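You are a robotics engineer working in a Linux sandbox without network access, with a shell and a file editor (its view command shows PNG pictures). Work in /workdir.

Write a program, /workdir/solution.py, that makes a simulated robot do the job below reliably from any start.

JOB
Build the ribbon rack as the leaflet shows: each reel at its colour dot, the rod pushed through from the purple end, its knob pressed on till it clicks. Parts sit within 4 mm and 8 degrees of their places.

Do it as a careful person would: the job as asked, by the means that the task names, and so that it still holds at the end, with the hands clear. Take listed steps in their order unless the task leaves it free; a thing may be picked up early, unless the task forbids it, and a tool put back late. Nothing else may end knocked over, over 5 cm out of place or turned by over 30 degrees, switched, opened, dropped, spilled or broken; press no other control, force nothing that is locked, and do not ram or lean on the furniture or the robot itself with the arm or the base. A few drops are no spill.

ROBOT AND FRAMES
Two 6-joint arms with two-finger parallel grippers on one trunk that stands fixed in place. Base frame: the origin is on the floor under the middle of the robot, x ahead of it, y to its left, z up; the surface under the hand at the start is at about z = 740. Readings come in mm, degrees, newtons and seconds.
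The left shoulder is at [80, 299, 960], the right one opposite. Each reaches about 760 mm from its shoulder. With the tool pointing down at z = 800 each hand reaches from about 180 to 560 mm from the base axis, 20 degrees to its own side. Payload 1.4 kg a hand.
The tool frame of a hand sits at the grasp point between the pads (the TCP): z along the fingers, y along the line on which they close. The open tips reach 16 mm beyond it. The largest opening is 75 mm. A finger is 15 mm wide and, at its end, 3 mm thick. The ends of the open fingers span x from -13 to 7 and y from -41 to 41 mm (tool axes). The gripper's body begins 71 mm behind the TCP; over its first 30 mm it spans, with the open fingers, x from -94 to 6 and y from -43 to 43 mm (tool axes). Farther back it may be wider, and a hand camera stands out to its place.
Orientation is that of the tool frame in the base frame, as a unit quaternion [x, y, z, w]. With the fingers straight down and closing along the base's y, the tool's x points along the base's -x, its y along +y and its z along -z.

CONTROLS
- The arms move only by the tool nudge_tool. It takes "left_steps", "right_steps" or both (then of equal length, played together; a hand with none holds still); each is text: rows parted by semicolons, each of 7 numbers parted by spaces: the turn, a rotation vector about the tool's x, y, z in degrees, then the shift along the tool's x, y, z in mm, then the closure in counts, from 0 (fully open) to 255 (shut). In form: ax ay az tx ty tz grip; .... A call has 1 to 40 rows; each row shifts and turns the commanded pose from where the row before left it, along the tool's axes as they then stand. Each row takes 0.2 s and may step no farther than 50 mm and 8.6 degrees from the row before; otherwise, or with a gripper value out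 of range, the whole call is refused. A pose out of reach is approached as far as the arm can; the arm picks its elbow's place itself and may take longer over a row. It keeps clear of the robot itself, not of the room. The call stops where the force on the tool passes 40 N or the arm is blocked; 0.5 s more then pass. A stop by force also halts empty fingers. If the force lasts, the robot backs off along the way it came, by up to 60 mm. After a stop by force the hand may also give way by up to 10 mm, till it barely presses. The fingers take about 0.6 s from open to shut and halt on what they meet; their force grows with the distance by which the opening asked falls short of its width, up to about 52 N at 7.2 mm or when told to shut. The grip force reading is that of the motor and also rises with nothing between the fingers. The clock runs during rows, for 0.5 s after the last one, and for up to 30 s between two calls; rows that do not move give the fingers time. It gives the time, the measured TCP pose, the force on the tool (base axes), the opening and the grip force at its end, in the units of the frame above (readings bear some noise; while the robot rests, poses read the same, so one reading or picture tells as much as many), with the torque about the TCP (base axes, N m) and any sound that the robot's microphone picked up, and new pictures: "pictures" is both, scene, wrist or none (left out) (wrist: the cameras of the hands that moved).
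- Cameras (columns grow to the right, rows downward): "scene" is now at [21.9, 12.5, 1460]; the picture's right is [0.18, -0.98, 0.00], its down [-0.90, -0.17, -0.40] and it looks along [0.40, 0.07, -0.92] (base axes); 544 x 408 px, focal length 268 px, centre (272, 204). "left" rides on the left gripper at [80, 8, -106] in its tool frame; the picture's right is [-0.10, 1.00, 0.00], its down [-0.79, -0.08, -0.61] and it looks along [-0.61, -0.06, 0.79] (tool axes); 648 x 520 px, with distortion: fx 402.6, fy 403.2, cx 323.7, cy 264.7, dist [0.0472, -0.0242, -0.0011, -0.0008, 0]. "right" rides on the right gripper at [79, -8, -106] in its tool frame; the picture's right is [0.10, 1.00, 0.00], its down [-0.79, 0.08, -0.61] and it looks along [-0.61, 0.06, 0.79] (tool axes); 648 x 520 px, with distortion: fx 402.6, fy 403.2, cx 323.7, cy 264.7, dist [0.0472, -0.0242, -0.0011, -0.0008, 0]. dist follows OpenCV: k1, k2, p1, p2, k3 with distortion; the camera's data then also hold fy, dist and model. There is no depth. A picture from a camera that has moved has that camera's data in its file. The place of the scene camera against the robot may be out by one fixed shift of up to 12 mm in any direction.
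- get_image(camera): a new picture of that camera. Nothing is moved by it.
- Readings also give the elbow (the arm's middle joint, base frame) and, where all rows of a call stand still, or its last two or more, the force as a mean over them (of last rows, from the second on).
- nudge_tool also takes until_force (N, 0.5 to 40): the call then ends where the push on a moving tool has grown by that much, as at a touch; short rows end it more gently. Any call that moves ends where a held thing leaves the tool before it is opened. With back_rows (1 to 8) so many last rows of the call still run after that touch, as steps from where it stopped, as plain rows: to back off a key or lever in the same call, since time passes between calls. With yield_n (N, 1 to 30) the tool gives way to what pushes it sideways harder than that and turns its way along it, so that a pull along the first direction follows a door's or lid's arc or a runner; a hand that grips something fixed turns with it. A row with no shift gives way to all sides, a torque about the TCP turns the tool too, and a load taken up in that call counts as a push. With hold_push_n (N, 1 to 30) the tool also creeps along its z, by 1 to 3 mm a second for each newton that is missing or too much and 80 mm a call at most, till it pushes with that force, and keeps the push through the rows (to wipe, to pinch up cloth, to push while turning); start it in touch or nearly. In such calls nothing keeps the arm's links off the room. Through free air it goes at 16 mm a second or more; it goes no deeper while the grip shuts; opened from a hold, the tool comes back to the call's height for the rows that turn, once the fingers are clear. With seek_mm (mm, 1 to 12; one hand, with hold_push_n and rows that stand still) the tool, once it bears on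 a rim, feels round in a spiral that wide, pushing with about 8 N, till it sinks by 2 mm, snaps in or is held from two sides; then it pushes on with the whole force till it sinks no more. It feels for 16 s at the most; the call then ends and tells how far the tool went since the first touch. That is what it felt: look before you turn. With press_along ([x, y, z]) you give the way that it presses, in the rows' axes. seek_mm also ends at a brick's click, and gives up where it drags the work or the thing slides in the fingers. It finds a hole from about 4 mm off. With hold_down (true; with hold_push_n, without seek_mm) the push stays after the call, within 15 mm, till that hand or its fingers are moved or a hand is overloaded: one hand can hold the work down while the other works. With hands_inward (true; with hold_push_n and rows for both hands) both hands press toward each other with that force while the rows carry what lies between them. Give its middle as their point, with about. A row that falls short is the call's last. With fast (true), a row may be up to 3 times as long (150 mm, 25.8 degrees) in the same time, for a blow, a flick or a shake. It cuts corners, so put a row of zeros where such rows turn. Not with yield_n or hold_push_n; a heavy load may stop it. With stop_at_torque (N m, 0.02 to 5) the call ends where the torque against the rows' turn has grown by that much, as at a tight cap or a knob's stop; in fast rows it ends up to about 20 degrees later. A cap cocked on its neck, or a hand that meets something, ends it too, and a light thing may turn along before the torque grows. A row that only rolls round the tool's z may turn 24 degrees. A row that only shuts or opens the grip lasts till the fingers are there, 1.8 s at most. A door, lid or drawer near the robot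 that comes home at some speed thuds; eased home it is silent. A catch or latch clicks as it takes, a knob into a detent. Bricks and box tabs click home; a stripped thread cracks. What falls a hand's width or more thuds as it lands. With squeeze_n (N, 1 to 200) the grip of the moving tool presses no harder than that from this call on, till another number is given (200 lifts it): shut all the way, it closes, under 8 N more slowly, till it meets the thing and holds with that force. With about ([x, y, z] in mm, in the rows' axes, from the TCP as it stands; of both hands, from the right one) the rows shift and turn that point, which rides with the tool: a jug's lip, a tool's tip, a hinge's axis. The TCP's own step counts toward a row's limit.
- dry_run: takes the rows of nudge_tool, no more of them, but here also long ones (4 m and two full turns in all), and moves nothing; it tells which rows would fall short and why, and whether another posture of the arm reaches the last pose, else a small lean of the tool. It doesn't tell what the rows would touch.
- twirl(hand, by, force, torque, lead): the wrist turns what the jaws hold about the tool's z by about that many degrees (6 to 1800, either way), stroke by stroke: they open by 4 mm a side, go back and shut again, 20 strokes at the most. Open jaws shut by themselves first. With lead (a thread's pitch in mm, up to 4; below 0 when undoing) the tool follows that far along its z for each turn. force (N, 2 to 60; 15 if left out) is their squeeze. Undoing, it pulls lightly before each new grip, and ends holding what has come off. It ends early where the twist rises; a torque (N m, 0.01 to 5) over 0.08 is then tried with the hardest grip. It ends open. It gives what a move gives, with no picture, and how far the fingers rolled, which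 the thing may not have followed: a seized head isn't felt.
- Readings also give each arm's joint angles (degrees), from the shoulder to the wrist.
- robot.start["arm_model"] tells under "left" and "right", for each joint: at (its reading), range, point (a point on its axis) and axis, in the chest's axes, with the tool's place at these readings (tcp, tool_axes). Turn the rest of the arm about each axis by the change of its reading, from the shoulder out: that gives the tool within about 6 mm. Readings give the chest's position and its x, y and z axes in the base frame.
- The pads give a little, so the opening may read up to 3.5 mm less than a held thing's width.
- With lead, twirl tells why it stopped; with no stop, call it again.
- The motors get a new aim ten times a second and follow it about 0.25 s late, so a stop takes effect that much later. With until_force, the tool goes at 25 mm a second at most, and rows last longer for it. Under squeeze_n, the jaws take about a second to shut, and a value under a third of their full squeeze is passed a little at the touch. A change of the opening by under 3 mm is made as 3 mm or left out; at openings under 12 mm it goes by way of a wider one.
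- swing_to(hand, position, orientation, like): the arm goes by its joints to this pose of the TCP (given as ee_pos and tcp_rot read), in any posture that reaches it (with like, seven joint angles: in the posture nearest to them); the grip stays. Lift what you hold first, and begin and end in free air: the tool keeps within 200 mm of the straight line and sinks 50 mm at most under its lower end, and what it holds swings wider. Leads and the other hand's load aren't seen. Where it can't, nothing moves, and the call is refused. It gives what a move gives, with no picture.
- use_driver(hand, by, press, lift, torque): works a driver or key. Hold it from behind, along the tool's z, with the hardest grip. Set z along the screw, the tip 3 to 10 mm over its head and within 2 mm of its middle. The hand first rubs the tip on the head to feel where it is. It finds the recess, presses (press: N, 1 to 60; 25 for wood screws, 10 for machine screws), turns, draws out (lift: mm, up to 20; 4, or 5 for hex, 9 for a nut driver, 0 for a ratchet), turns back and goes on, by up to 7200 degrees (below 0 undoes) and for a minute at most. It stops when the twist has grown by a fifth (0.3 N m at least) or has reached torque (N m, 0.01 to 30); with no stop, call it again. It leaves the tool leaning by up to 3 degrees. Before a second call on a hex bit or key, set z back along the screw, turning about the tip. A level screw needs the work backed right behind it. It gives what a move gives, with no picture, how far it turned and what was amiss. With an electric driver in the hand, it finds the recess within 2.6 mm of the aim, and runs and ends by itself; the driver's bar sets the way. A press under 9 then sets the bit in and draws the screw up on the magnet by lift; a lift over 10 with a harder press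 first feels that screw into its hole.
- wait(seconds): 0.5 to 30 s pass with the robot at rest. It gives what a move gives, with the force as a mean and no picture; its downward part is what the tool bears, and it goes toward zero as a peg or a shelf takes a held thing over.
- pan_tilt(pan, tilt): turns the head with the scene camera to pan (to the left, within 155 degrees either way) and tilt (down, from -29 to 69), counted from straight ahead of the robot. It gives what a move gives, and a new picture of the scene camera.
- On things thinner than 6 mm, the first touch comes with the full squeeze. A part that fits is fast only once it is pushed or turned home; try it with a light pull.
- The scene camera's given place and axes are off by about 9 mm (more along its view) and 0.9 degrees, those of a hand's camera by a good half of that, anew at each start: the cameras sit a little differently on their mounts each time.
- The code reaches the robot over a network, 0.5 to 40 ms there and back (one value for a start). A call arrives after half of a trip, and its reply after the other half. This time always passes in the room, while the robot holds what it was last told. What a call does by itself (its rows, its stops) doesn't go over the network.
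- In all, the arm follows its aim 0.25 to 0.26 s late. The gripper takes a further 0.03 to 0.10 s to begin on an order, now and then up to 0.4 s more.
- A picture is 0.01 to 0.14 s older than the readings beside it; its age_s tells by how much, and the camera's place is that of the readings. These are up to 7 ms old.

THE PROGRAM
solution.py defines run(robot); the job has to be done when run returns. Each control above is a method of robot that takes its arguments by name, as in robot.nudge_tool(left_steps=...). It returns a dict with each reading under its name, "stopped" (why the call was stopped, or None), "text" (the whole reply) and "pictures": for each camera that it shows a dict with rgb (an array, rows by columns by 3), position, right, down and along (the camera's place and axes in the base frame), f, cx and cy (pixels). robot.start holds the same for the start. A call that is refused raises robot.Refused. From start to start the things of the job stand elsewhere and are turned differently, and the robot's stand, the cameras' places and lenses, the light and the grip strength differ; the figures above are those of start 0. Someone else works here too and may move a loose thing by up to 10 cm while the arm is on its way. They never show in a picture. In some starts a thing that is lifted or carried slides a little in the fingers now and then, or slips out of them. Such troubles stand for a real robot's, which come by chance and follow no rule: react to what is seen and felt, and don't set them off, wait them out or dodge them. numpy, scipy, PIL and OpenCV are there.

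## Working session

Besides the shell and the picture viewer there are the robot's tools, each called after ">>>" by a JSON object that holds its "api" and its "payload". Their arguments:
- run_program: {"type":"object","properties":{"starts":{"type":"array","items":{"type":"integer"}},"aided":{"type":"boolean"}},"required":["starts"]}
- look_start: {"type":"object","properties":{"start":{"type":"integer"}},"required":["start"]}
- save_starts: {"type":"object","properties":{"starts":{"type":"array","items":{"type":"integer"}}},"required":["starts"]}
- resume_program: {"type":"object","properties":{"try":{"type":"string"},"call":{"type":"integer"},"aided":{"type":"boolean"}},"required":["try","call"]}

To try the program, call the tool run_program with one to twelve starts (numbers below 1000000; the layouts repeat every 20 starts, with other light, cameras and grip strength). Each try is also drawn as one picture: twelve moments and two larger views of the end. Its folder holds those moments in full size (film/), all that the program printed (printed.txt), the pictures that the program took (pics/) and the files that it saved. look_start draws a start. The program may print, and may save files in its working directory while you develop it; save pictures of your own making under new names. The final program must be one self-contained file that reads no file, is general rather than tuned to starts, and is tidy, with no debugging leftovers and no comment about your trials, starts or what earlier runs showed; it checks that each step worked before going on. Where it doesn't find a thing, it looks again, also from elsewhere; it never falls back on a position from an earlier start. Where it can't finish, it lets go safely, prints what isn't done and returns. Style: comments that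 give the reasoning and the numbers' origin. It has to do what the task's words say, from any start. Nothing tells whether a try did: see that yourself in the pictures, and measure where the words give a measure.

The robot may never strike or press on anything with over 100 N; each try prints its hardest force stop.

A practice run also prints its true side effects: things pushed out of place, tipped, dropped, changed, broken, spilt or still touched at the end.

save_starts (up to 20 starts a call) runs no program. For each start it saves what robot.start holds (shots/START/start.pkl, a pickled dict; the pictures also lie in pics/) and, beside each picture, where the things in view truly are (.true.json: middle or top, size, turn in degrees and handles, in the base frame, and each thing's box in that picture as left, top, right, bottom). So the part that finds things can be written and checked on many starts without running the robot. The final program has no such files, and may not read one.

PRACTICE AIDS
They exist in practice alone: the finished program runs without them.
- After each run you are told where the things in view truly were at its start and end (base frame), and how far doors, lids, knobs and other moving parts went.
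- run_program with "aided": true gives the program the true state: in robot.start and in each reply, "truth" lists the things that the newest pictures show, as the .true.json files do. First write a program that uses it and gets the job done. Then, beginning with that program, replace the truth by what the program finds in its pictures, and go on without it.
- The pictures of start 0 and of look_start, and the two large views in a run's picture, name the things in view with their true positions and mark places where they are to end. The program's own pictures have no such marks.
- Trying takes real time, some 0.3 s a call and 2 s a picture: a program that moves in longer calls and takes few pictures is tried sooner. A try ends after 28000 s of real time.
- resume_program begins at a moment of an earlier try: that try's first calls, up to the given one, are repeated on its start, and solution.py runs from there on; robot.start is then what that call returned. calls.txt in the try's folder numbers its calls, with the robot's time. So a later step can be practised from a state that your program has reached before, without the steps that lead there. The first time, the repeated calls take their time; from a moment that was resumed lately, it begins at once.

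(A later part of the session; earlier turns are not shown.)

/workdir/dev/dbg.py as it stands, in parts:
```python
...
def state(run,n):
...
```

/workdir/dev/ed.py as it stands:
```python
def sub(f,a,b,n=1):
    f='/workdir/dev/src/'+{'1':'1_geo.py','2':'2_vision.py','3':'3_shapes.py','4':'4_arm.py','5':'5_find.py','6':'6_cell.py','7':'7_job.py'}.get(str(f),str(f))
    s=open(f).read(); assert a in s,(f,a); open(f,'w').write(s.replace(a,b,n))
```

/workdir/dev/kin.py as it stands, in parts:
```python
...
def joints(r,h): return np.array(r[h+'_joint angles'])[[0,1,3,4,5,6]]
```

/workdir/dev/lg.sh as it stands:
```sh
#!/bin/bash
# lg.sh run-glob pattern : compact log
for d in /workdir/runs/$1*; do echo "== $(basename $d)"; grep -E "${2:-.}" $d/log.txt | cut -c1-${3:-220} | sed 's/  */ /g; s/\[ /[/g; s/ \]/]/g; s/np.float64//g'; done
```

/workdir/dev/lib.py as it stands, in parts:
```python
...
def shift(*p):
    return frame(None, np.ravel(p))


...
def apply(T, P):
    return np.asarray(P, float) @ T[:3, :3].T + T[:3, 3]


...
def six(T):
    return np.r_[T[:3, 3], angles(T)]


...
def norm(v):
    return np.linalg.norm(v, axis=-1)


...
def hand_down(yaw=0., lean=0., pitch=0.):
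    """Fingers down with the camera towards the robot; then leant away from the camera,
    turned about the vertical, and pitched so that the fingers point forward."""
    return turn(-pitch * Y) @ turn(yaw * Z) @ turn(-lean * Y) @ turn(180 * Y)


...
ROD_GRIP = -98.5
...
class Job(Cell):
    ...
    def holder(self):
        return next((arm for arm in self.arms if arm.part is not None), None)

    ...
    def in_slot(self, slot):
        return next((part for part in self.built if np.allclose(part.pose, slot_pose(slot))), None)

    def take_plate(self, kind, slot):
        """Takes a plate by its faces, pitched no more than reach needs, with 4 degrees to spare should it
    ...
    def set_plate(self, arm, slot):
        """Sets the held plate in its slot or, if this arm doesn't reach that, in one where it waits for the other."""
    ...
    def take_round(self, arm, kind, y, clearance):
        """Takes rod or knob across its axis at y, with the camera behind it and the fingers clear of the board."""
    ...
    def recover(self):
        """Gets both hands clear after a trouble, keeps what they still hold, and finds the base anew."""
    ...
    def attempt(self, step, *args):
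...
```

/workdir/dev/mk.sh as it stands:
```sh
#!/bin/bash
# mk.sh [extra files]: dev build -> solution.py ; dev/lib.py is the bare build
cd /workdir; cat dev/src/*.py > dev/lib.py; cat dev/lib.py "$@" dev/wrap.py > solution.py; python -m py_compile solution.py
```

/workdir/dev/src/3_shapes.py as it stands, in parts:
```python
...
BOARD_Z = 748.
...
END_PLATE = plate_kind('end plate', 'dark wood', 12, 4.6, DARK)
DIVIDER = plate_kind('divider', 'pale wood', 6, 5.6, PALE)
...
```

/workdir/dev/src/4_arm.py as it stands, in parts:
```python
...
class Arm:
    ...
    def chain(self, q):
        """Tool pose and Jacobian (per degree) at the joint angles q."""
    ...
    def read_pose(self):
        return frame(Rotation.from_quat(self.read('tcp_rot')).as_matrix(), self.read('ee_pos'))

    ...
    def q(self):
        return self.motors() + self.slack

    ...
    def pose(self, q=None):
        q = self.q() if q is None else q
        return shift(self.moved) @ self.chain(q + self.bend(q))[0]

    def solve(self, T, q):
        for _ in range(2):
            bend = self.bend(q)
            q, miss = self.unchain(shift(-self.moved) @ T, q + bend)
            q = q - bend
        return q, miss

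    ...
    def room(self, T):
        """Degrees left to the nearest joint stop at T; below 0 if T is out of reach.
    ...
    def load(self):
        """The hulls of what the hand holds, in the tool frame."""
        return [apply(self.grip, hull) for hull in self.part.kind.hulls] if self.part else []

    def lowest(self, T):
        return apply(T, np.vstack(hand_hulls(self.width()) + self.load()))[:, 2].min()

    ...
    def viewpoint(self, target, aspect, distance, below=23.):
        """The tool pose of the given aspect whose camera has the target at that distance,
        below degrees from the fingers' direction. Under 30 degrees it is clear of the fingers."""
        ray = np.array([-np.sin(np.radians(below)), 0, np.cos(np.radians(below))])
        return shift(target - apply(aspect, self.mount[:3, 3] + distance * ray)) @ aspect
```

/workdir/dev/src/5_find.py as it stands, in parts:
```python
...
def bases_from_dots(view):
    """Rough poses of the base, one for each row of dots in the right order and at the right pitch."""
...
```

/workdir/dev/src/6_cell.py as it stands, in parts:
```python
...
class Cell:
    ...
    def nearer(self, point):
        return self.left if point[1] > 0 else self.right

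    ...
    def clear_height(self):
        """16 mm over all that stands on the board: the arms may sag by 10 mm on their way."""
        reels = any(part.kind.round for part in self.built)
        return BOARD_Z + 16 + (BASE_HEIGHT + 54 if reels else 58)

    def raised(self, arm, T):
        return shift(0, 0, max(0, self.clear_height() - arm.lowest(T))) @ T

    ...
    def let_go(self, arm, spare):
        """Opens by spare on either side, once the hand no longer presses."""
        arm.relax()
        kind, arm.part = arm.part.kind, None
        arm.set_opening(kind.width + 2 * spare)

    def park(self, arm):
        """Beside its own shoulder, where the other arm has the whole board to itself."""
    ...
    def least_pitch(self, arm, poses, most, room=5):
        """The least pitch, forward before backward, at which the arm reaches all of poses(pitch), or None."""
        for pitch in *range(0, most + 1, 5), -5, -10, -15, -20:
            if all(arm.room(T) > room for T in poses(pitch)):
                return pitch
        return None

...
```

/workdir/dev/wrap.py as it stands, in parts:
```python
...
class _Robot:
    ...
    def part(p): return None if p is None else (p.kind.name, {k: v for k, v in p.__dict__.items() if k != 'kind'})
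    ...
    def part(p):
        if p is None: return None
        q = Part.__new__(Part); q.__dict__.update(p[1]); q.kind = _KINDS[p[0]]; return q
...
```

```bash
cd /workdir; python - <<'P'
import sys,re; sys.path.insert(0,'dev')
from ed import sub
sub(7,'''        for _ in range(3):
            self.set_plate(self.holder() or self.take_plate(DIVIDER if 0 < slot < 5 else END_PLATE, slot), slot)
            if self.in_slot(slot):
                return
''','''        for _ in range(4):
            if self.in_slot(slot):
                return
            self.set_plate(self.holder() or self.take_plate(DIVIDER if 0 < slot < 5 else END_PLATE, slot), slot)
''')
sub(7,'''        self.let_go(arm, 6)
        self.park(back)
''','''        self.park(back)
''')
sub(7,'''    def take_round(self, arm, kind, y, clearance):''','''    def take_round(self, arm, kind, y):''')
sub(7,'''        up = np.clip((BOARD_Z + clearance - lowest) / np.cos(np.radians(pitch)), 8, 14)
''','''        axis = apply(part.pose, y * Y)[2]
        depth = 5.3 if axis < BOARD_Z + 14.5 else 9     # on the board, the tips have to stay over its rails
        up = np.clip((axis - depth - lowest) / np.cos(np.radians(pitch)), 8, 14)
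''')
sub(7,'ROD, ROD_GRIP, 4)','ROD, ROD_GRIP)'); sub(7,'KNOB, 4, 5.7)','KNOB, 4)')
sub(7,'''    def attempt(self, step, *args):
        for tries_left in range(4, -1, -1):
            try:
                if tries_left < 4:
                    self.recover()
                return step(*args)
''','''    def attempt(self, step, *args):
        count = len(self.built)
        for tries_left in range(4, -1, -1):
            try:
                if tries_left < 4:
                    self.recover()
                if len(self.built) == count or step == self.fit_plate:
                    step(*args)
                return
''')
sub(5,"bases_from_dots(view) if view else ():","bases_from_dots(view):")
P
dev/mk.sh; cat > dev/t43.py <<'P'
j=state('020_start36',60); 
for a in j.arms: a.part=None
lay={'pf':(-81,-205,777),'pf2':(-81,-305,777),'pb':(19,-205,777),'pb2':(19,-305,777),'rod':(134,-28,766),'knob':(134,158,759),'r1':(-71,180,776),'r2':(-71,280,776),'r3':(34,280,776)}
def pit(arm,target,yaw,lean,d,below):
    return j.least_pitch(arm,lambda p:[j.raised(arm,arm.viewpoint(np.array(target,float),hand_down(-arm.sign*yaw,lean,p),d,below))],30,8)
for bx,by in((309,35),(309,85),(409,35),(509,35),(509,85)):
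    print(bx,by,{k:[pit(j.right if k[0]=='p' or k=='rod' else j.left,(bx+p[0],by+p[1],p[2]),yaw,8,240,21) for yaw in(75,0,40,-30)] for k,p in lay.items()})
    print('   survey',[pit(j.nearer((0,by+y)),(bx+x,by+y,748),0,0,400,18) for xs, ys in (((-50, 90), (-240, 0, 240)), ((-120, 20, 140), (-320, -120, 120, 320))) for x in xs for y in ys], [pit(a,(bx,by,765),50,0,380,23) for a in j.arms])
P
dev/py < dev/t43.py | sed 's/, /,/g'
```

```text
309 35 {'pf': [0,0,0,0],'pf2': [0,0,0,0],'pb': [0,0,0,0],'pb2': [0,0,0,0],'rod': [0,0,0,0],'knob': [0,0,0,0],'r1': [0,0,0,0],'r2': [0,0,0,0],'r3': [0,0,0,0]}
   survey [None,10,None,10,10,5,None,None,None,None,10,10,5,5,10,10,10,10] [5,10]
309 85 {'pf': [0,0,0,0],'pf2': [0,0,0,0],'pb': [0,0,0,0],'pb2': [0,0,0,0],'rod': [5,5,5,5],'knob': [0,0,0,0],'r1': [0,0,0,0],'r2': [0,0,0,0],'r3': [0,0,0,0]}
   survey [15,10,None,10,10,5,None,None,None,None,10,10,5,5,10,15,10,10] [5,15]
409 35 {'pf': [0,0,0,0],'pf2': [0,0,0,0],'pb': [0,0,0,0],'pb2': [0,0,0,0],'rod': [10,15,10,15],'knob': [0,0,0,0],'r1': [0,0,0,0],'r2': [0,0,0,0],'r3': [0,0,0,0]}
   survey [5,10,5,10,15,10,15,10,5,10,10,10,10,5,15,15,15,15] [10,15]
509 35 {'pf': [0,0,0,0],'pf2': [0,0,0,0],'pb': [0,0,0,0],'pb2': [0,0,0,0],'rod': [25,30,25,30],'knob': [15,15,15,15],'r1': [0,0,0,0],'r2': [0,0,0,0],'r3': [0,0,0,0]}
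   survey [10,15,10,15,25,15,5,10,10,5,10,15,15,10,20,25,20,20] [15,20]
509 85 {'pf': [0,0,0,0],'pf2': [0,0,0,0],'pb': [0,0,0,5],'pb2': [0,0,0,0],'rod': [None,None,None,None],'knob': [15,15,15,15],'r1': [0,0,0,0],'r2': [0,0,0,0],'r3': [0,0,0,0]}
   survey [10,10,10,20,20,15,5,15,5,5,10,20,10,10,20,25,20,20] [10,20]
```

```bash
cd /workdir; cat >> dev/t43.py <<'P'
def pit(arm,target,yaw,lean,d,below):
    return j.least_pitch(arm,lambda p:[j.raised(arm,arm.viewpoint(np.array(target,float),hand_down(-arm.sign*yaw,lean,p),d,below))],45,8)
print('XX',j.left.limits.T)
for d,yaw in((400,0),(360,0),(330,0),(360,45)):
  for bx,by in((309,35),(309,85),(509,85)):
    print('XX',d,yaw,bx,by,[pit(j.nearer((0,by+y)),(bx+x,by+y,748),yaw,0,d,18) for xs, ys in (((-50, 90), (-240, 0, 240)), ((-120, 20, 140), (-320, -120, 120, 320))) for x in xs for y in ys])
print('XX',[pit(j.right,(643,57,766),yaw,8,240,21) for yaw in(75,0,40,-30)])
P
dev/py < dev/t43.py | grep -A1 XX| sed 's/, /,/g'
```

```text
XX [[-148.  -88.    2.  -88.    2. -118.]
 [ 173.  118.  175.   88.  178.  118.]]
XX 400 0 309 35 [None,10,None,10,10,5,None,None,None,None,10,10,5,5,10,10,10,10]
XX 400 0 309 85 [15,10,None,10,10,5,None,None,None,None,10,10,5,5,10,15,10,10]
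XX 400 0 509 85 [10,10,10,20,20,15,5,15,5,5,10,20,10,10,20,25,20,20]
XX 360 0 309 35 [0,0,0,0,10,0,None,0,0,None,0,0,0,0,5,10,5,5]
XX 360 0 309 85 [0,0,0,5,5,0,None,0,0,0,0,5,0,0,5,10,5,5]
XX 360 0 509 85 [5,10,5,15,20,15,0,10,0,0,10,15,10,10,20,25,20,20]
XX 330 0 309 35 [0,0,0,0,5,0,0,0,0,0,0,0,0,0,0,5,5,0]
XX 330 0 309 85 [0,0,0,0,0,0,0,0,0,0,0,0,0,0,0,10,0,0]
XX 330 0 509 85 [5,5,0,15,20,15,0,5,0,0,10,15,10,10,20,30,20,20]
XX 360 45 309 35 [0,0,0,0,10,0,None,0,0,None,0,0,0,0,5,10,5,5]
XX 360 45 309 85 [0,0,0,5,5,0,None,0,0,None,0,5,0,0,5,10,5,5]
XX 360 45 509 85 [5,10,5,15,20,15,0,5,0,0,10,15,10,10,20,25,20,20]
XX [35,35,35,35]
```

```bash
cd /workdir; python - <<'P'
import sys,re; sys.path.insert(0,'dev')
from ed import sub
sub(6,"[pose(pitch)], 30, 8)","[pose(pitch)], 45, 8)")
sub(6,"spot, 0, 0, 400, 18)","spot, 0, 0, 345, 18)")
sub(6,"200 x 600 mm","180 x 500 mm")
P
dev/mk.sh
```

```text
(no output)
```

>>> {"api": "run_program", "payload": {"starts": [42,40,37,29,24,31], "aided": true}}

```text
start 42: the program ran to its end; ended at 893 s after 603 calls; force stops 0; side effects: ribbon blue is still touched; picture: runs/021_start42/film.png
truly, at the start (base frame, mm): rack divider middle [428.0, -120.0, 777.0], turned -90.0 degrees; end plate middle [428.0, -170.0, 777.0], turned -90.0 degrees; rack divider middle [428.0, -220.0, 777.0], turned -90.0 degrees; rack divider middle [528.0, -120.0, 777.0], turned -90.0 degrees; rack divider middle [528.0, -170.0, 777.0], turned -90.0 degrees; end plate middle [528.0, -220.0, 777.0], turned -90.0 degrees; ribbon reel middle [438.0, 315.0, 776.0], turned 179.0 degrees; ribbon reel middle [543.0, 315.0, 776.0], turned 178.0 degrees; ribbon reel middle [438.0, 365.0, 776.0], turned 179.0 degrees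; ribbon reel middle [543.0, 365.0, 776.0], turned 178.0 degrees; ribbon reel middle [438.0, 265.0, 776.0], turned 178.0 degrees; rack rod middle [643.0, 57.0, 766.0], turned 0.0 degrees
truly, at the end (base frame, mm): end plate middle [513.0, 5.0, 780.0], turned -89.0 degrees; ribbon reel middle [513.0, 149.0, 794.0], turned 0.0 degrees; ribbon reel middle [513.0, 118.0, 794.0], turned 0.0 degrees; ribbon reel middle [513.0, 84.0, 794.0], turned 0.0 degrees; ribbon reel middle [541.0, 365.0, 789.0], turned 169.0 degrees; ribbon reel middle [438.0, 265.0, 776.0], turned 180.0 degrees; rack rod middle [643.0, 57.0, 766.0], turned 0.0 degrees; end knob middle [643.0, 243.0, 759.0], turned -1.0 degrees; rack base middle [509.0, 85.0, 761.0], turned -90.0 degrees; ribbon project board middle [523.0, 70.0, 753.0], turned -90.0 degrees; leaflet middle [858.0, 93.0, 873.0], turned -76.0 degrees
The left hand could not be cleared: the left arm does not reach there.
Stopped: the left arm does not reach there. Not done: the blue reel, the purple reel, the rod, the knob

start 40: the program ran to its end; ended at 203 s after 106 calls; force stops 0; side effects: none; picture: runs/021_start40/film.png
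truly, at the start (base frame, mm): rack divider middle [228.0, -170.0, 777.0], turned -90.0 degrees; end plate middle [228.0, -220.0, 777.0], turned -90.0 degrees; rack divider middle [228.0, -270.0, 777.0], turned -90.0 degrees; rack divider middle [328.0, -170.0, 777.0], turned -90.0 degrees; rack divider middle [328.0, -220.0, 777.0], turned -90.0 degrees; end plate middle [328.0, -270.0, 777.0], turned -90.0 degrees; ribbon reel middle [238.0, 265.0, 776.0], turned 179.0 degrees; ribbon reel middle [343.0, 265.0, 776.0], turned 178.0 degrees; ribbon reel middle [238.0, 315.0, 776.0], turned 179.0 degrees; ribbon reel middle [343.0, 315.0, 776.0], turned 178.0 degrees; ribbon reel middle [238.0, 215.0, 776.0], turned 178.0 degrees; rack rod middle [443.0, 7.0, 766.0], turned 0.0 degrees; end knob middle [443.0, 193.0, 759.0], turned -93.0 degrees; rack base middle [309.0, 35.0, 761.0], turned -90.0 degrees; ribbon project board middle [323.0, 20.0, 753.0], turned -90.0 degrees; leaflet middle [614.0, 42.0, 873.0], turned -92.0 degrees
truly, at the end (base frame, mm): rack divider middle [228.0, -170.0, 777.0], turned -90.0 degrees; end plate middle [228.0, -220.0, 777.0], turned -90.0 degrees; rack divider middle [228.0, -270.0, 777.0], turned -90.0 degrees; rack divider middle [328.0, -170.0, 777.0], turned -90.0 degrees; rack divider middle [328.0, -220.0, 777.0], turned -90.0 degrees; end plate middle [328.0, -270.0, 777.0], turned -90.0 degrees; ribbon reel middle [238.0, 265.0, 776.0], turned 179.0 degrees; ribbon reel middle [343.0, 265.0, 776.0], turned 178.0 degrees; ribbon reel middle [238.0, 315.0, 776.0], turned 179.0 degrees; ribbon reel middle [343.0, 315.0, 776.0], turned 178.0 degrees; ribbon reel middle [238.0, 215.0, 776.0], turned 178.0 degrees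; rack rod middle [443.0, 7.0, 766.0], turned 0.0 degrees; end knob middle [443.0, 193.0, 759.0], turned -93.0 degrees; rack base middle [309.0, 35.0, 761.0], turned -90.0 degrees; ribbon project board middle [323.0, 20.0, 753.0], turned -90.0 degrees
Stopped: a move fell short. Not done: the plate in slot 1, the plate in slot 6, the plate in slot 2, the plate in slot 3, the plate in slot 4, the plate in slot 5, the red reel, the yellow reel, the green reel, the blue reel, the purple reel, the rod, the knob

start 37: the program ran to its end; ended at 992 s after 726 calls; force stops 0; side effects: none; picture: runs/021_start37/film.png
truly, at the start (base frame, mm): rack divider middle [278.0, -120.0, 777.0], turned -90.0 degrees; end plate middle [278.0, -170.0, 777.0], turned -90.0 degrees; rack divider middle [278.0, -220.0, 777.0], turned -90.0 degrees; rack divider middle [378.0, -120.0, 777.0], turned -90.0 degrees; rack divider middle [378.0, -170.0, 777.0], turned -90.0 degrees; end plate middle [378.0, -220.0, 777.0], turned -90.0 degrees; ribbon reel middle [288.0, 315.0, 776.0], turned 179.0 degrees; ribbon reel middle [393.0, 315.0, 776.0], turned 178.0 degrees; ribbon reel middle [288.0, 365.0, 776.0], turned 179.0 degrees; ribbon reel middle [393.0, 365.0, 776.0], turned 178.0 degrees; ribbon reel middle [288.0, 265.0, 776.0], turned 178.0 degrees; rack rod middle [493.0, 57.0, 766.0], turned 0.0 degrees; end knob middle [493.0, 243.0, 759.0], turned -93.0 degrees; rack base middle [359.0, 85.0, 761.0], turned -90.0 degrees; ribbon project board middle [373.0, 70.0, 753.0], turned -90.0 degrees; leaflet middle [702.0, 44.0, 873.0], turned -99.0 degrees
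truly, at the end (base frame, mm): end plate middle [361.0, 168.0, 780.0], turned -89.0 degrees; end plate middle [363.0, 7.0, 780.0], turned -90.0 degrees; ribbon reel middle [361.0, 150.0, 794.0], turned -180.0 degrees; ribbon reel middle [362.0, 119.0, 794.0], turned -180.0 degrees; ribbon reel middle [362.0, 89.0, 794.0], turned 0.0 degrees; ribbon reel middle [362.0, 58.0, 794.0], turned -180.0 degrees; ribbon reel middle [362.0, 27.0, 794.0], turned -180.0 degrees; rack rod middle [362.0, 83.0, 793.0], turned 0.0 degrees; end knob middle [361.0, 187.0, 793.0], turned -180.0 degrees; rack base middle [358.0, 87.0, 761.0], turned -90.0 degrees; ribbon project board middle [373.0, 70.0, 753.0], turned -90.0 degrees
The rack is built.

start 29: the program ran to its end; ended at 695 s after 431 calls; force stops 0; side effects: none; picture: runs/021_start29/film.png
truly, at the start (base frame, mm): rack divider middle [228.0, -120.0, 777.0], turned -90.0 degrees; end plate middle [228.0, -170.0, 777.0], turned -90.0 degrees; rack divider middle [228.0, -220.0, 777.0], turned -90.0 degrees; rack divider middle [328.0, -120.0, 777.0], turned -90.0 degrees; rack divider middle [328.0, -170.0, 777.0], turned -90.0 degrees; end plate middle [328.0, -220.0, 777.0], turned -90.0 degrees; ribbon reel middle [238.0, 315.0, 776.0], turned 179.0 degrees; ribbon reel middle [343.0, 315.0, 776.0], turned 178.0 degrees; ribbon reel middle [238.0, 365.0, 776.0], turned 179.0 degrees; ribbon reel middle [343.0, 365.0, 776.0], turned 178.0 degrees; ribbon reel middle [238.0, 265.0, 776.0], turned 178.0 degrees; rack rod middle [443.0, 57.0, 766.0], turned 0.0 degrees; end knob middle [443.0, 243.0, 759.0], turned -93.0 degrees; rack base middle [309.0, 85.0, 761.0], turned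 -90.0 degrees; ribbon project board middle [323.0, 70.0, 753.0], turned -90.0 degrees; leaflet middle [660.0, 109.0, 873.0], turned -86.0 degrees
truly, at the end (base frame, mm): rack divider middle [312.0, 131.0, 780.0], turned -90.0 degrees; end plate middle [311.0, 165.0, 780.0], turned -90.0 degrees; rack divider middle [228.0, -220.0, 777.0], turned -90.0 degrees; rack divider middle [312.0, 69.0, 780.0], turned -89.0 degrees; rack divider middle [312.0, 100.0, 780.0], turned -89.0 degrees; end plate middle [312.0, 4.0, 780.0], turned -89.0 degrees; ribbon reel middle [238.0, 315.0, 776.0], turned 180.0 degrees; ribbon reel middle [343.0, 315.0, 776.0], turned 180.0 degrees; ribbon reel middle [238.0, 365.0, 776.0], turned 180.0 degrees; ribbon reel middle [343.0, 365.0, 776.0], turned 180.0 degrees; ribbon reel middle [238.0, 265.0, 776.0], turned 180.0 degrees; rack rod middle [443.0, 57.0, 766.0], turned 0.0 degrees; end knob middle [443.0, 243.0, 759.0], turned -92.0 degrees; rack base middle [308.0, 85.0, 761.0], turned -90.0 degrees; ribbon project board middle [323.0, 70.0, 753.0], turned -90.0 degrees
Stopped: a move fell short. Not done: the plate in slot 5, the red reel, the yellow reel, the green reel, the blue reel, the purple reel, the rod, the knob

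start 24: the program ran to its end; ended at 836 s after 575 calls; force stops 0; side effects: none; picture: runs/021_start24/film.png
truly, at the start (base frame, mm): rack divider middle [328.0, -170.0, 777.0], turned -90.0 degrees; end plate middle [328.0, -220.0, 777.0], turned -90.0 degrees; rack divider middle [328.0, -270.0, 777.0], turned -90.0 degrees; rack divider middle [428.0, -220.0, 777.0], turned -90.0 degrees; end plate middle [428.0, -270.0, 777.0], turned -90.0 degrees; ribbon reel middle [338.0, 265.0, 776.0], turned 179.0 degrees; ribbon reel middle [443.0, 265.0, 776.0], turned 178.0 degrees; ribbon reel middle [338.0, 315.0, 776.0], turned 179.0 degrees; ribbon reel middle [443.0, 315.0, 776.0], turned 178.0 degrees; ribbon reel middle [338.0, 215.0, 776.0], turned 178.0 degrees; rack rod middle [543.0, 7.0, 766.0], turned 0.0 degrees; end knob middle [543.0, 193.0, 759.0], turned -93.0 degrees; rack base middle [409.0, 35.0, 761.0], turned -90.0 degrees; ribbon project board middle [423.0, 20.0, 753.0], turned -90.0 degrees
truly, at the end (base frame, mm): end plate middle [413.0, 119.0, 780.0], turned -90.0 degrees; end plate middle [412.0, -42.0, 780.0], turned -90.0 degrees; ribbon reel middle [413.0, 101.0, 794.0], turned 180.0 degrees; ribbon reel middle [412.0, 71.0, 794.0], turned 180.0 degrees; ribbon reel middle [412.0, 40.0, 794.0], turned 180.0 degrees; ribbon reel middle [412.0, 9.0, 794.0], turned 180.0 degrees; ribbon reel middle [412.0, -21.0, 794.0], turned 0.0 degrees; rack rod middle [412.0, 34.0, 793.0], turned 0.0 degrees; end knob middle [413.0, 138.0, 793.0], turned 179.0 degrees; rack base middle [408.0, 39.0, 761.0], turned -90.0 degrees
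The rack is built.

start 31: the program ran to its end; ended at 900 s after 628 calls; force stops 0; side effects: none; picture: runs/021_start31/film.png
truly, at the start (base frame, mm): rack divider middle [428.0, -170.0, 777.0], turned -90.0 degrees; end plate middle [428.0, -220.0, 777.0], turned -90.0 degrees; rack divider middle [428.0, -270.0, 777.0], turned -90.0 degrees; rack divider middle [528.0, -170.0, 777.0], turned -90.0 degrees; rack divider middle [528.0, -220.0, 777.0], turned -90.0 degrees; end plate middle [528.0, -270.0, 777.0], turned -90.0 degrees; ribbon reel middle [438.0, 265.0, 776.0], turned 179.0 degrees; ribbon reel middle [543.0, 265.0, 776.0], turned 178.0 degrees; ribbon reel middle [438.0, 315.0, 776.0], turned 179.0 degrees; ribbon reel middle [543.0, 315.0, 776.0], turned 178.0 degrees; ribbon reel middle [438.0, 215.0, 776.0], turned 178.0 degrees; rack rod middle [643.0, 7.0, 766.0], turned 0.0 degrees; end knob middle [643.0, 193.0, 759.0], turned -93.0 degrees
truly, at the end (base frame, mm): end plate middle [513.0, 116.0, 780.0], turned -90.0 degrees; rack divider middle [513.0, 51.0, 780.0], turned -90.0 degrees; rack divider middle [512.0, -11.0, 780.0], turned -90.0 degrees; rack divider middle [513.0, 20.0, 780.0], turned -90.0 degrees; end plate middle [512.0, -44.0, 780.0], turned -90.0 degrees; ribbon reel middle [513.0, 98.0, 794.0], turned 0.0 degrees; ribbon reel middle [513.0, 68.0, 794.0], turned 0.0 degrees; ribbon reel middle [513.0, 37.0, 794.0], turned 0.0 degrees; ribbon reel middle [513.0, 3.0, 794.0], turned 0.0 degrees; ribbon reel middle [438.0, 216.0, 776.0], turned -180.0 degrees; rack rod middle [643.0, 7.0, 766.0], turned 0.0 degrees; end knob middle [643.0, 193.0, 759.0], turned -90.0 degrees
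Stopped: the base is not where it was. Not done: the purple reel, the rod, the knob
```

```bash
cd /workdir; dev/lg.sh 021 "TROUBLE|SLID|moving|>>|stuck|wide|Error" 230 | head -70
```

```text
== 021_start24
[323] grip red reel [-0.36 0.01 1.03 0.04 -0. -0.05] 51 0.86 SLID 40
[562] >> nudge_tool None heard: snap
== 021_start29
[236] >> nudge_tool None right hand out of reach, approached as far as the arm can: row 10 (row 10: the arm would meet the robot's body; short by 3.0 mm and 5.0 degrees)
[236] TROUBLE a move fell short
[338] >> nudge_tool None right hand out of reach, approached as far as the arm can: row 9 (row 9: the arm would meet the robot's body; short by 2.0 mm and 4.0 degrees)
[338] TROUBLE a move fell short
[354] >> nudge_tool None right hand out of reach, approached as far as the arm can: row 9 (row 9: the arm would meet the robot's body; short by 2.0 mm and 4.0 degrees)
[354] TROUBLE a move fell short
[370] >> nudge_tool None right hand out of reach, approached as far as the arm can: row 9 (row 9: the arm would meet the robot's body; short by 2.0 mm and 4.0 degrees)
[370] TROUBLE a move fell short
[400] >> nudge_tool None right hand out of reach, approached as far as the arm can: row 10 (row 10: the arm would meet the robot's body; short by 2.0 mm and 5.0 degrees)
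[400] TROUBLE a move fell short
[430] >> nudge_tool None right hand out of reach, approached as far as the arm can: row 10 (row 10: the arm would meet the robot's body; short by 3.0 mm and 5.0 degrees)
[430] TROUBLE a move fell short
== 021_start31
[482] grip yellow reel [1.68 -0.05 0.88 0. 0. -0.02] 54 0.87 SLID 33
[554] grip blue reel [-0.33 -0.11 2.46 -0. 0. 0.04] 46 0.81 SLID 40
[585] TROUBLE the base is not where it was
[594] TROUBLE the base is not where it was
[603] TROUBLE the base is not where it was
[613] TROUBLE the base is not where it was
[622] TROUBLE the base is not where it was
== 021_start37
[493] grip green reel [0.45 -0.18 -4.37 0.03 0. 0.07] 47 0.77 SLID 22
[536] grip blue reel [0.58 -0.06 -0.71 0. 0. 0.03] 28 0.48 SLID 25
[713] >> nudge_tool None heard: snap
== 021_start40
[41] >> nudge_tool None right hand out of reach, approached as far as the arm can: row 9 (row 9: the arm would meet the robot's body; short by 2.0 mm and 4.0 degrees)
[41] TROUBLE a move fell short
[57] >> nudge_tool None right hand out of reach, approached as far as the arm can: row 9 (row 9: the arm would meet the robot's body; short by 2.0 mm and 4.0 degrees)
[57] TROUBLE a move fell short
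[73] >> nudge_tool None right hand out of reach, approached as far as the arm can: row 9 (row 9: the arm would meet the robot's body; short by 2.0 mm and 3.0 degrees)
[73] TROUBLE a move fell short
[89] >> nudge_tool None right hand out of reach, approached as far as the arm can: row 9 (row 9: the arm would meet the robot's body; short by 1.0 mm and 3.0 degrees)
[89] TROUBLE a move fell short
[105] >> nudge_tool None right hand out of reach, approached as far as the arm can: row 9 (row 9: the arm would meet the robot's body; short by 2.0 mm and 4.0 degrees)
[105] TROUBLE a move fell short
== 021_start42
[533] grip yellow reel [0.27 -0.13 -2.21 -0.01 0. 0.03] 55 0.95 SLID 46
[599] TROUBLE the left arm does not reach there
[600] TROUBLE the left arm does not reach there
[601] TROUBLE the left arm does not reach there
[602] TROUBLE the left arm does not reach there
[603] TROUBLE the left arm does not reach there
```

```bash
cd /workdir; tail -14 runs/021_start42/log.txt | cut -c1-200; sed -n '/^\[57[0-9]\]/,/^\[604\]/p' runs/021_start31/log.txt | grep -v "T held" | head -24| cut -c1-170; dev/py <<'P'
for run,n in(('021_start40',41),('021_start29',338)):
    j=state(run,n); a=j.right; print(a.read_pose()[:3,3],(a.read_pose()@a.mount)[:3,3],a.q())
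j=state('021_start42',598); a=j.left; print(a.q(),six(a.pose()),a.room(a.pose()),a.offsets,a.moved)
P
dev/v.py 021_start31 3 .66 576 580 585 591 594 603
```

```text
[586]    base [ 0.68  0.59  0.45  0.16 -0.08  0.02] 119 1.0
[586]   left green reel [ 0.14 -0.96 -0.29 -0.02  0.   -0.35] 71 0.81
[586] REEL blue
[590]     guess blue reel 0.84 [86, 61] [562.88 363.58 772.21  -0.01  -0.16 179.55]
[590]     guess blue reel 0.14 [17, 9] [565.55 354.46 758.73  88.38 -18.38 -12.95]
[590]     guess blue reel 0.79 [83, 54] [561.92 364.12 773.8   -0.    -0.17 179.26]
[590] found blue reel [ 33.7  280.6    6.72   0.14  -0.08 179.65]
[594]   refine blue reel [ 1.9   1.06 -0.91  0.01 -0.   -0.35] 70 0.85
[598]   took blue reel 21.6 [-0.89  0.74  0.55 -0.05  0.28  0.08]
[599] TROUBLE the left arm does not reach there
[600] TROUBLE the left arm does not reach there
[601] TROUBLE the left arm does not reach there
[602] TROUBLE the left arm does not reach there
[603] TROUBLE the left arm does not reach there
[573]     guess purple reel 0.97 [94, 72] [432.29 216.41 774.88   0.    -0.34 179.87]
[573]     guess purple reel 0.24 [21, 22] [434.31 205.81 759.26  74.07 -61.64 -62.18]
[573]     guess purple reel 0.97 [93, 74] [432.68 216.86 774.18   0.     0.02 179.71]
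[573] found purple reel [-68.65 178.67   9.77  -0.2    0.24 179.84]
[577]   refine purple reel [-0.86 -0.   -0.38 -0.12 -0.   -0.09] 85 0.99
[581]   took purple reel 21.6 [-1.03  0.28  0.05  0.13  0.56  0.14]
[585]    base [-1.14  0.54 -0.42  0.01  0.02  0.09] 19 1.0
[585] TROUBLE the base is not where it was
[592]    base [ 2.19 -1.2   1.69 -0.29 -0.05 -0.17] 112 0.98
[592] REEL purple
[594]    base [-3.52  1.41 -1.27  0.06  0.06  0.19] 19 1.0
[594] TROUBLE the base is not where it was
[601]    base [ 0.39  0.14  0.75 -0.12 -0.08 -0.15] 139 0.99
[601] REEL purple
[603]    base [-4.56  1.56 -1.63  0.08  0.07  0.29] 18 1.0
[603] TROUBLE the base is not where it was
[611]    base [-0.08 -0.35 -0.09 -0.06 -0.1   0.07] 135 1.0
[611] REEL purple
[613]    base [-4.22  1.85 -1.54  0.08  0.07  0.29] 19 1.0
[613] TROUBLE the base is not where it was
[620]    base [ 0.29  0.13  0.21  0.   -0.09  0.06] 127 0.99
[620] REEL purple
[622]    base [-3.45  1.23 -4.69  0.03  0.03  0.19] 18 1.0
[622] TROUBLE the base is not where it was
[ 207.7 -223.3  895.9] [ 140.36 -286.69  988.52] [ 29.32 -19.62 139.18  51.97  89.86  -7.82]
[ 205.5 -226.9  892.6] [ 144.52 -290.44  983.1 ] [ 28.51 -20.41 140.46  51.47  88.98 -10.72]
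[-6.78 62.71 49.47 61.78 90.25 -5.55] [560.78 363.98 799.67   1.49 169.71   0.28] 26.21839311875368 [-0.27 -1.02 -0.97 -4.08 -1.41 -2.41] [-0.   -0.63  0.87]
```

View /workdir/pics/a.png

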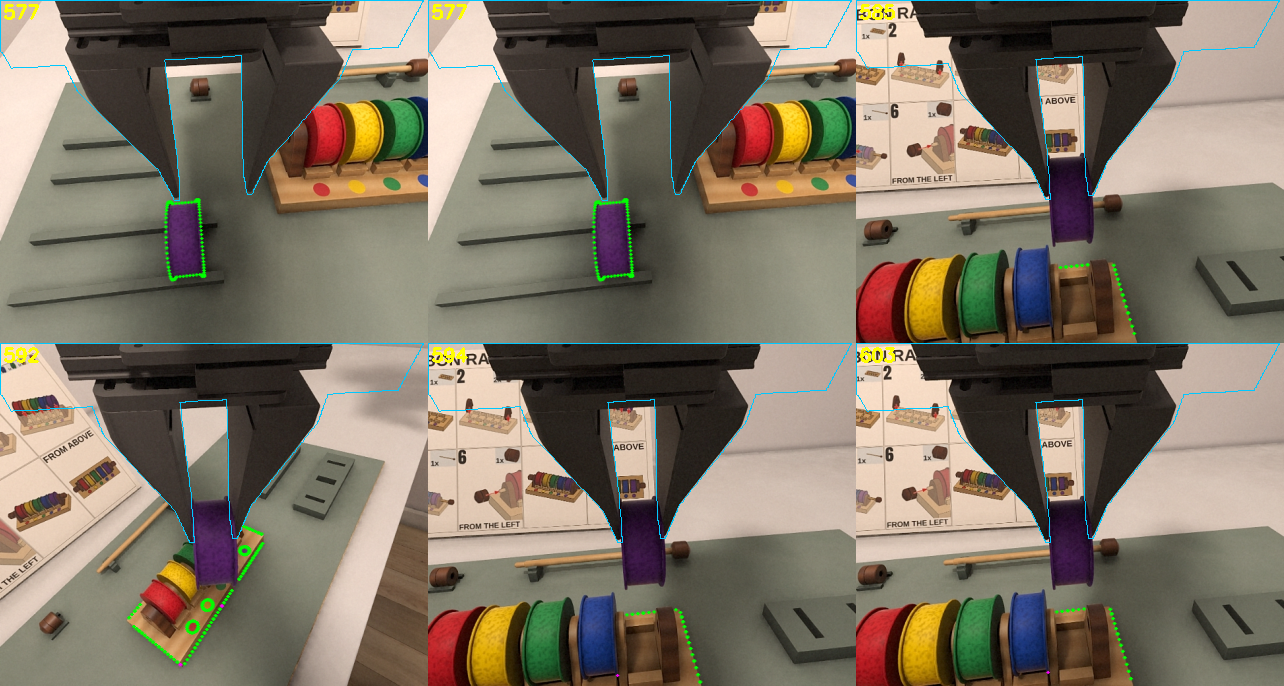

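```bash
cd /workdir; dev/lg.sh 021 "cal |ready|true base" 200; dev/py <<'P'
j=state('021_start42',599); a=j.left; print(a.q(),six(a.pose()),a.lowest(a.pose()),j.clear_height())
T=j.raised(a,a.pose()); print(six(T),a.room(T))
q=a.q()
for dz in range(0,70,10):
    q,m=a.solve(shift(0,0,dz)@a.pose(),q); print(dz,q,m,a.room(shift(0,0,dz)@a.pose()))
P
```

```text
== 021_start24
[17] cal 7 [2.93 1.6 0.95 1.71 3.34 1.2 0.67] [-2.03 -1.05 -0.38 0.19 0.89 -2.21] [-18.97 -11.34 0.11]
[32] cal 7 [1.27 1.14 0.72 0.8 0.74 0.67 0.96] [1.68 -1.07 -0.75 1.45 -0.09 4.46] [4.37 -11.11 -1.66]
[32] ready [407.85 36.29 765.5 0. 0. -0.25]
[32] true base [409. 35. 761.]
== 021_start29
[17] cal 7 [1.59 1.77 0.64 1.24 1.75 1.21 0.96] [4.82 -0.65 -0.42 -3.71 -0.2 4.93] [11.66 54.33 0.99]
[32] cal 7 [2.12 2.74 2.02 4.4 4.8 1.96 2.58] [-5.76 -0.41 -0.11 0.46 -0.4 -0.13] [-25.78 53.05 2.67]
[32] ready [318.04 76. 765.5 0. 0. -2.14]
[32] true base [309. 85. 761.]
== 021_start31
[17] cal 7 [1.07 1.68 1.17 1.44 2.28 1.62 7.88] [0.25 -0.5 -1.08 2.43 0.57 0.14] [2.63 -12.35 -0.04]
[32] cal 7 [0.83 1.14 1.51 1.98 0.61 1.18 0.9] [-0.48 -1.58 -0.27 1.26 -0.89 -0.31] [-0.97 -15.07 -1.65]
[32] ready [502.38 35.72 765.5 0. 0. -0.09]
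[32] true base [509. 35. 761.]
== 021_start37
[17] cal 7 [1.28 0.76 0.88 0.9 1.78 0.96 1.05] [-0.58 -1.16 0.11 3.03 0.88 -0.68] [3.86 -24.42 -0.98]
[32] cal 7 [2.72 1.25 1.54 1.01 3.11 2.09 2.26] [0.84 -0.2 -0.94 0.68 1.04 1.06] [-1.51 -25.75 0.39]
[32] ready [349.98 92.53 765.5 0. 0. 1.55]
[32] true base [359. 85. 761.]
== 021_start40
[17] cal 7 [1.06 0.66 1.14 1.25 0.97 1.09 0.98] [1.52 -0.93 -0.41 -0.71 0.46 1.49] [-1.28 16.44 -0.21]
[32] cal 7 [1.61 0.92 1.85 1.45 1.83 1.38 1.12] [-1.52 -0.82 -0.27 1.12 -0.55 -0.3] [-6.83 13.23 -0.51]
[32] ready [307.82 31.07 765.5 0. 0. -0.96]
[32] true base [309. 35. 761.]
== 021_start42
[17] cal 7 [1.08 0.86 0.89 1.05 1.19 1.23 1.22] [-2.63 -1.02 -0.97 -4.08 -1.41 -2.41] [-32.1 25.06 0.87]
[32] cal 7 [2.35 1.17 1.27 1.71 1.58 1.62 1.14] [1.09 -0.44 -1.68 -1.91 -0.78 -0.1] [-7.47 26.82 2.49]
[32] ready [527.73 82.16 765.5 0. 0. -0.62]
[32] true base [509. 85. 761.]
[-6.78 62.48 46.93 65.15 90.25 -5.59] [559.24 363.82 812.74   1.55 170.3    0.16] 757.8085396652853 835.5
[559.24 363.82 890.43   1.55 170.3    0.16] -4.92120552905963
0 [-6.78 62.48 46.93 65.15 90.25 -5.59] 0.0 22.851688508783397
10 [-6.78 62.15 45.28 67.12 90.25 -5.59] 2.6900749757106795e-05 20.87782714847387
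20 [-6.78 61.96 43.37 69.22 90.25 -5.59] 3.311138431939232e-05 18.781232267319353
30 [-6.78 61.93 41.17 71.46 90.25 -5.59] 0.0026985013537390488 16.536274744393737
40 [-6.78 62.1  38.56 73.89 90.25 -5.59] 0.003799787351182022 14.102381729395447
50 [-6.78 62.55 35.42 76.59 90.25 -5.59] 0.00014182702417699105 11.408507975199143
60 [-6.78 63.4  31.47 79.69 90.25 -5.59] 2.0538834069244603e-06 8.312077621364452
```

```bash
cd /workdir; dev/py <<'P'
J=pickle.load(open('runs/021_start40/joints.pkl','rb'))
for e in J:
    if 39<=e['n']<=52: print(e['n'],e['side'],e['ok'],e['q']-e['aims'][-1],len(e['aims']))
J=pickle.load(open('runs/021_start29/joints.pkl','rb')); j=state('021_start29',100); a=j.right
d=[]
for e in J:
    if e['side']=='right':
        c=(a.chain(e['q'])[0]@a.mount)[:3,3]; d.append((round(norm(c[:2]-a.points[0][:2])),round(c[2]),e['n'],e['ok']))
print(sorted(d)[:16],a.points)
P
grep -rh "dry_run" runs/*/log.txt runs/*/printed.txt 2>/dev/null | head -3 | cut -c1-400; dev/lg.sh 021_start37 "guess knob|guess rod|found|  left " 130 | head -40
```

```text
39 right True [ 0.56  0.35 -0.59  0.55  0.58  0.63] 17
41 right False [ -0.91  -1.21   0.47  -0.4   -5.04 -37.4 ] 17
43 left True [-0.27  0.04 -0.37  0.87  0.32  0.12] 2
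44 left True [-0.42  0.46 -0.68  0.5   0.01 -0.28] 2
45 left True [-0.43  0.47 -0.68  0.49  0.02 -0.28] 2
46 right True [ 0.21 -0.27  0.02  0.03  0.04  0.06] 2
47 right True [ 0.18 -0.23  0.04 -0.12  0.    0.06] 2
48 right True [ 0.18 -0.22  0.03 -0.13  0.01  0.05] 2
49 right True [ 0.57 -0.99  0.43 -0.48 -0.89  0.35] 9
50 left True [-0.08 -0.17  0.55 -0.52 -0.43  0.06] 13
52 left True [ 0.31 -0.48  0.35  0.55  0.49  0.52] 13
[(67, 1074, 125, True), (72, 1072, 396, True), (75, 1071, 426, True), (85, 983, 338, False), (85, 983, 343, True), (85, 985, 400, False), (85, 986, 236, False), (85, 986, 241, True), (85, 986, 242, True), (85, 986, 243, True), (85, 987, 430, False), (86, 983, 370, False), (86, 983, 375, True), (86, 983, 376, True), (86, 983, 377, True), (86, 984, 344, True)] [[  60.  -300.   919.1]
 [  73.4 -285.2  960. ]
 [ 145.5 -206.  1201.3]
 [ 315.2  -19.6 1210.4]
 [ 342.2   10.1 1136.8]
 [ 315.6  -18.7 1101.1]]
[156]   >> dry_run None every row is in reach
== 021_start37
[42] found end plate [-81.03 -255.99 -2.09 0.07 -0.5 -179.85]
[84] left end plate [-0.02 0.33 0.81 0.23 0.09 0.71] 79 0.77
[122] left end plate [0.26 -0.58 0.21 -0.96 0.04 -0.49] 85 0.74
[144] found end plate [17.56 -310.44 -1.48 -0.05 -1.02 -179.6]
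[177] left end plate [0.53 0.37 0.84 0.43 0.09 1.02] 98 0.84
[182] found divider [-79.34 -205.41 -0.29 -0.54 0.39 179.3]
[214] left divider [-0.15 -0.33 -0.02 -0.29 0. 0.48] 55 0.71
[248] left divider [-0.08 -0.01 0.09 0.34 0. 0.05] 57 0.74
[254] found divider [-82.09 -308.41 -1.75 -0.44 0.26 -179.51]
[287] left divider [0.08 -0.07 0.1 -0.22 0. 0.26] 49 0.63
[327] left divider [0.03 -0.12 0. 0.27 -0. 0.04] 62 0.81
[333] found divider [16.93 -260.98 -1.64 -1.46 -1.04 -178.41]
[364] left divider [-0.07 -0.33 -0.07 -0.29 0. 0.16] 60 0.78
[369] found divider [18.63 -210.11 -0.03 -0.12 0.89 179.24]
[415] left divider [0.34 -0.2 0.27 -0.36 0. -0.05] 48 0.62
[421] found red reel [-62.64 229.08 8.99 -0.22 0.21 179.1]
[446] left red reel [0.98 0.71 -0.77 -0.09 -0. -0.01] 73 0.85
[450] found yellow reel [37.74 228.5 7.14 0.09 -0.4 179.3]
[479] left yellow reel [0.97 0.49 -0.52 -0.07 0. -0.23] 79 0.9
[483] found green reel [-67.09 280.91 9.48 0.07 -0.51 179.61]
[521] left green reel [0.09 -0.45 -0.68 0.14 -0. -1.74] 43 0.55
[525] found blue reel [37.16 280.03 8.15 0.12 0.09 179.48]
[554] left blue reel [0.2 0.55 -0. -0.21 0. -0.09] 59 0.7
[558] found purple reel [-67.13 179.32 8.29 0.05 0.09 179.79]
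[593] left purple reel [0.02 0.58 -0.37 -0.73 -0. 1.08] 55 0.6
[598] guess rod 0.86 [72, 151] [482.1 66.23 763.84 0.27 0. 1.96]
[598] guess rod 0.48 [5, 117] [489.15 70.28 756.45 -2.16 0.04 -0.35]
[598] found rod [134.65 -31.94 -2.14 0.17 -0.13 0.1]
[660] guess knob 0.81 [53, 40] [478.87 254.43 756.6 -0.12 -0. 1.67]
[660] guess knob 0.63 [35, 23] [478.66 253.28 757.87 79.22 -48.98 -44.05]
[660] guess knob 0.88 [56, 44] [480.2 255.19 756.17 -0.09 -0. 0.35]
[660] guess knob 0.62 [34, 23] [479.91 254.51 758.67 72.08 -63.15 -60.03]
[660] guess knob 0.61 [54, 23] [478.71 252.86 758.59 0. -0.05 -178.67]
[660] guess knob 0.56 [40, 29] [478.53 254.17 757.14 -56.33 -89.77 93.58]
[660] guess knob 0.62 [49, 27] [478.53 254.88 758.41 -0. -0.06 -179.21]
[660] guess knob 0.44 [29, 26] [480.47 255.29 759.41 -62.47 -77.48 74.94]
[660] found knob [134.83 156.59 -10.88 -0.31 -0.04 -1.27]
```

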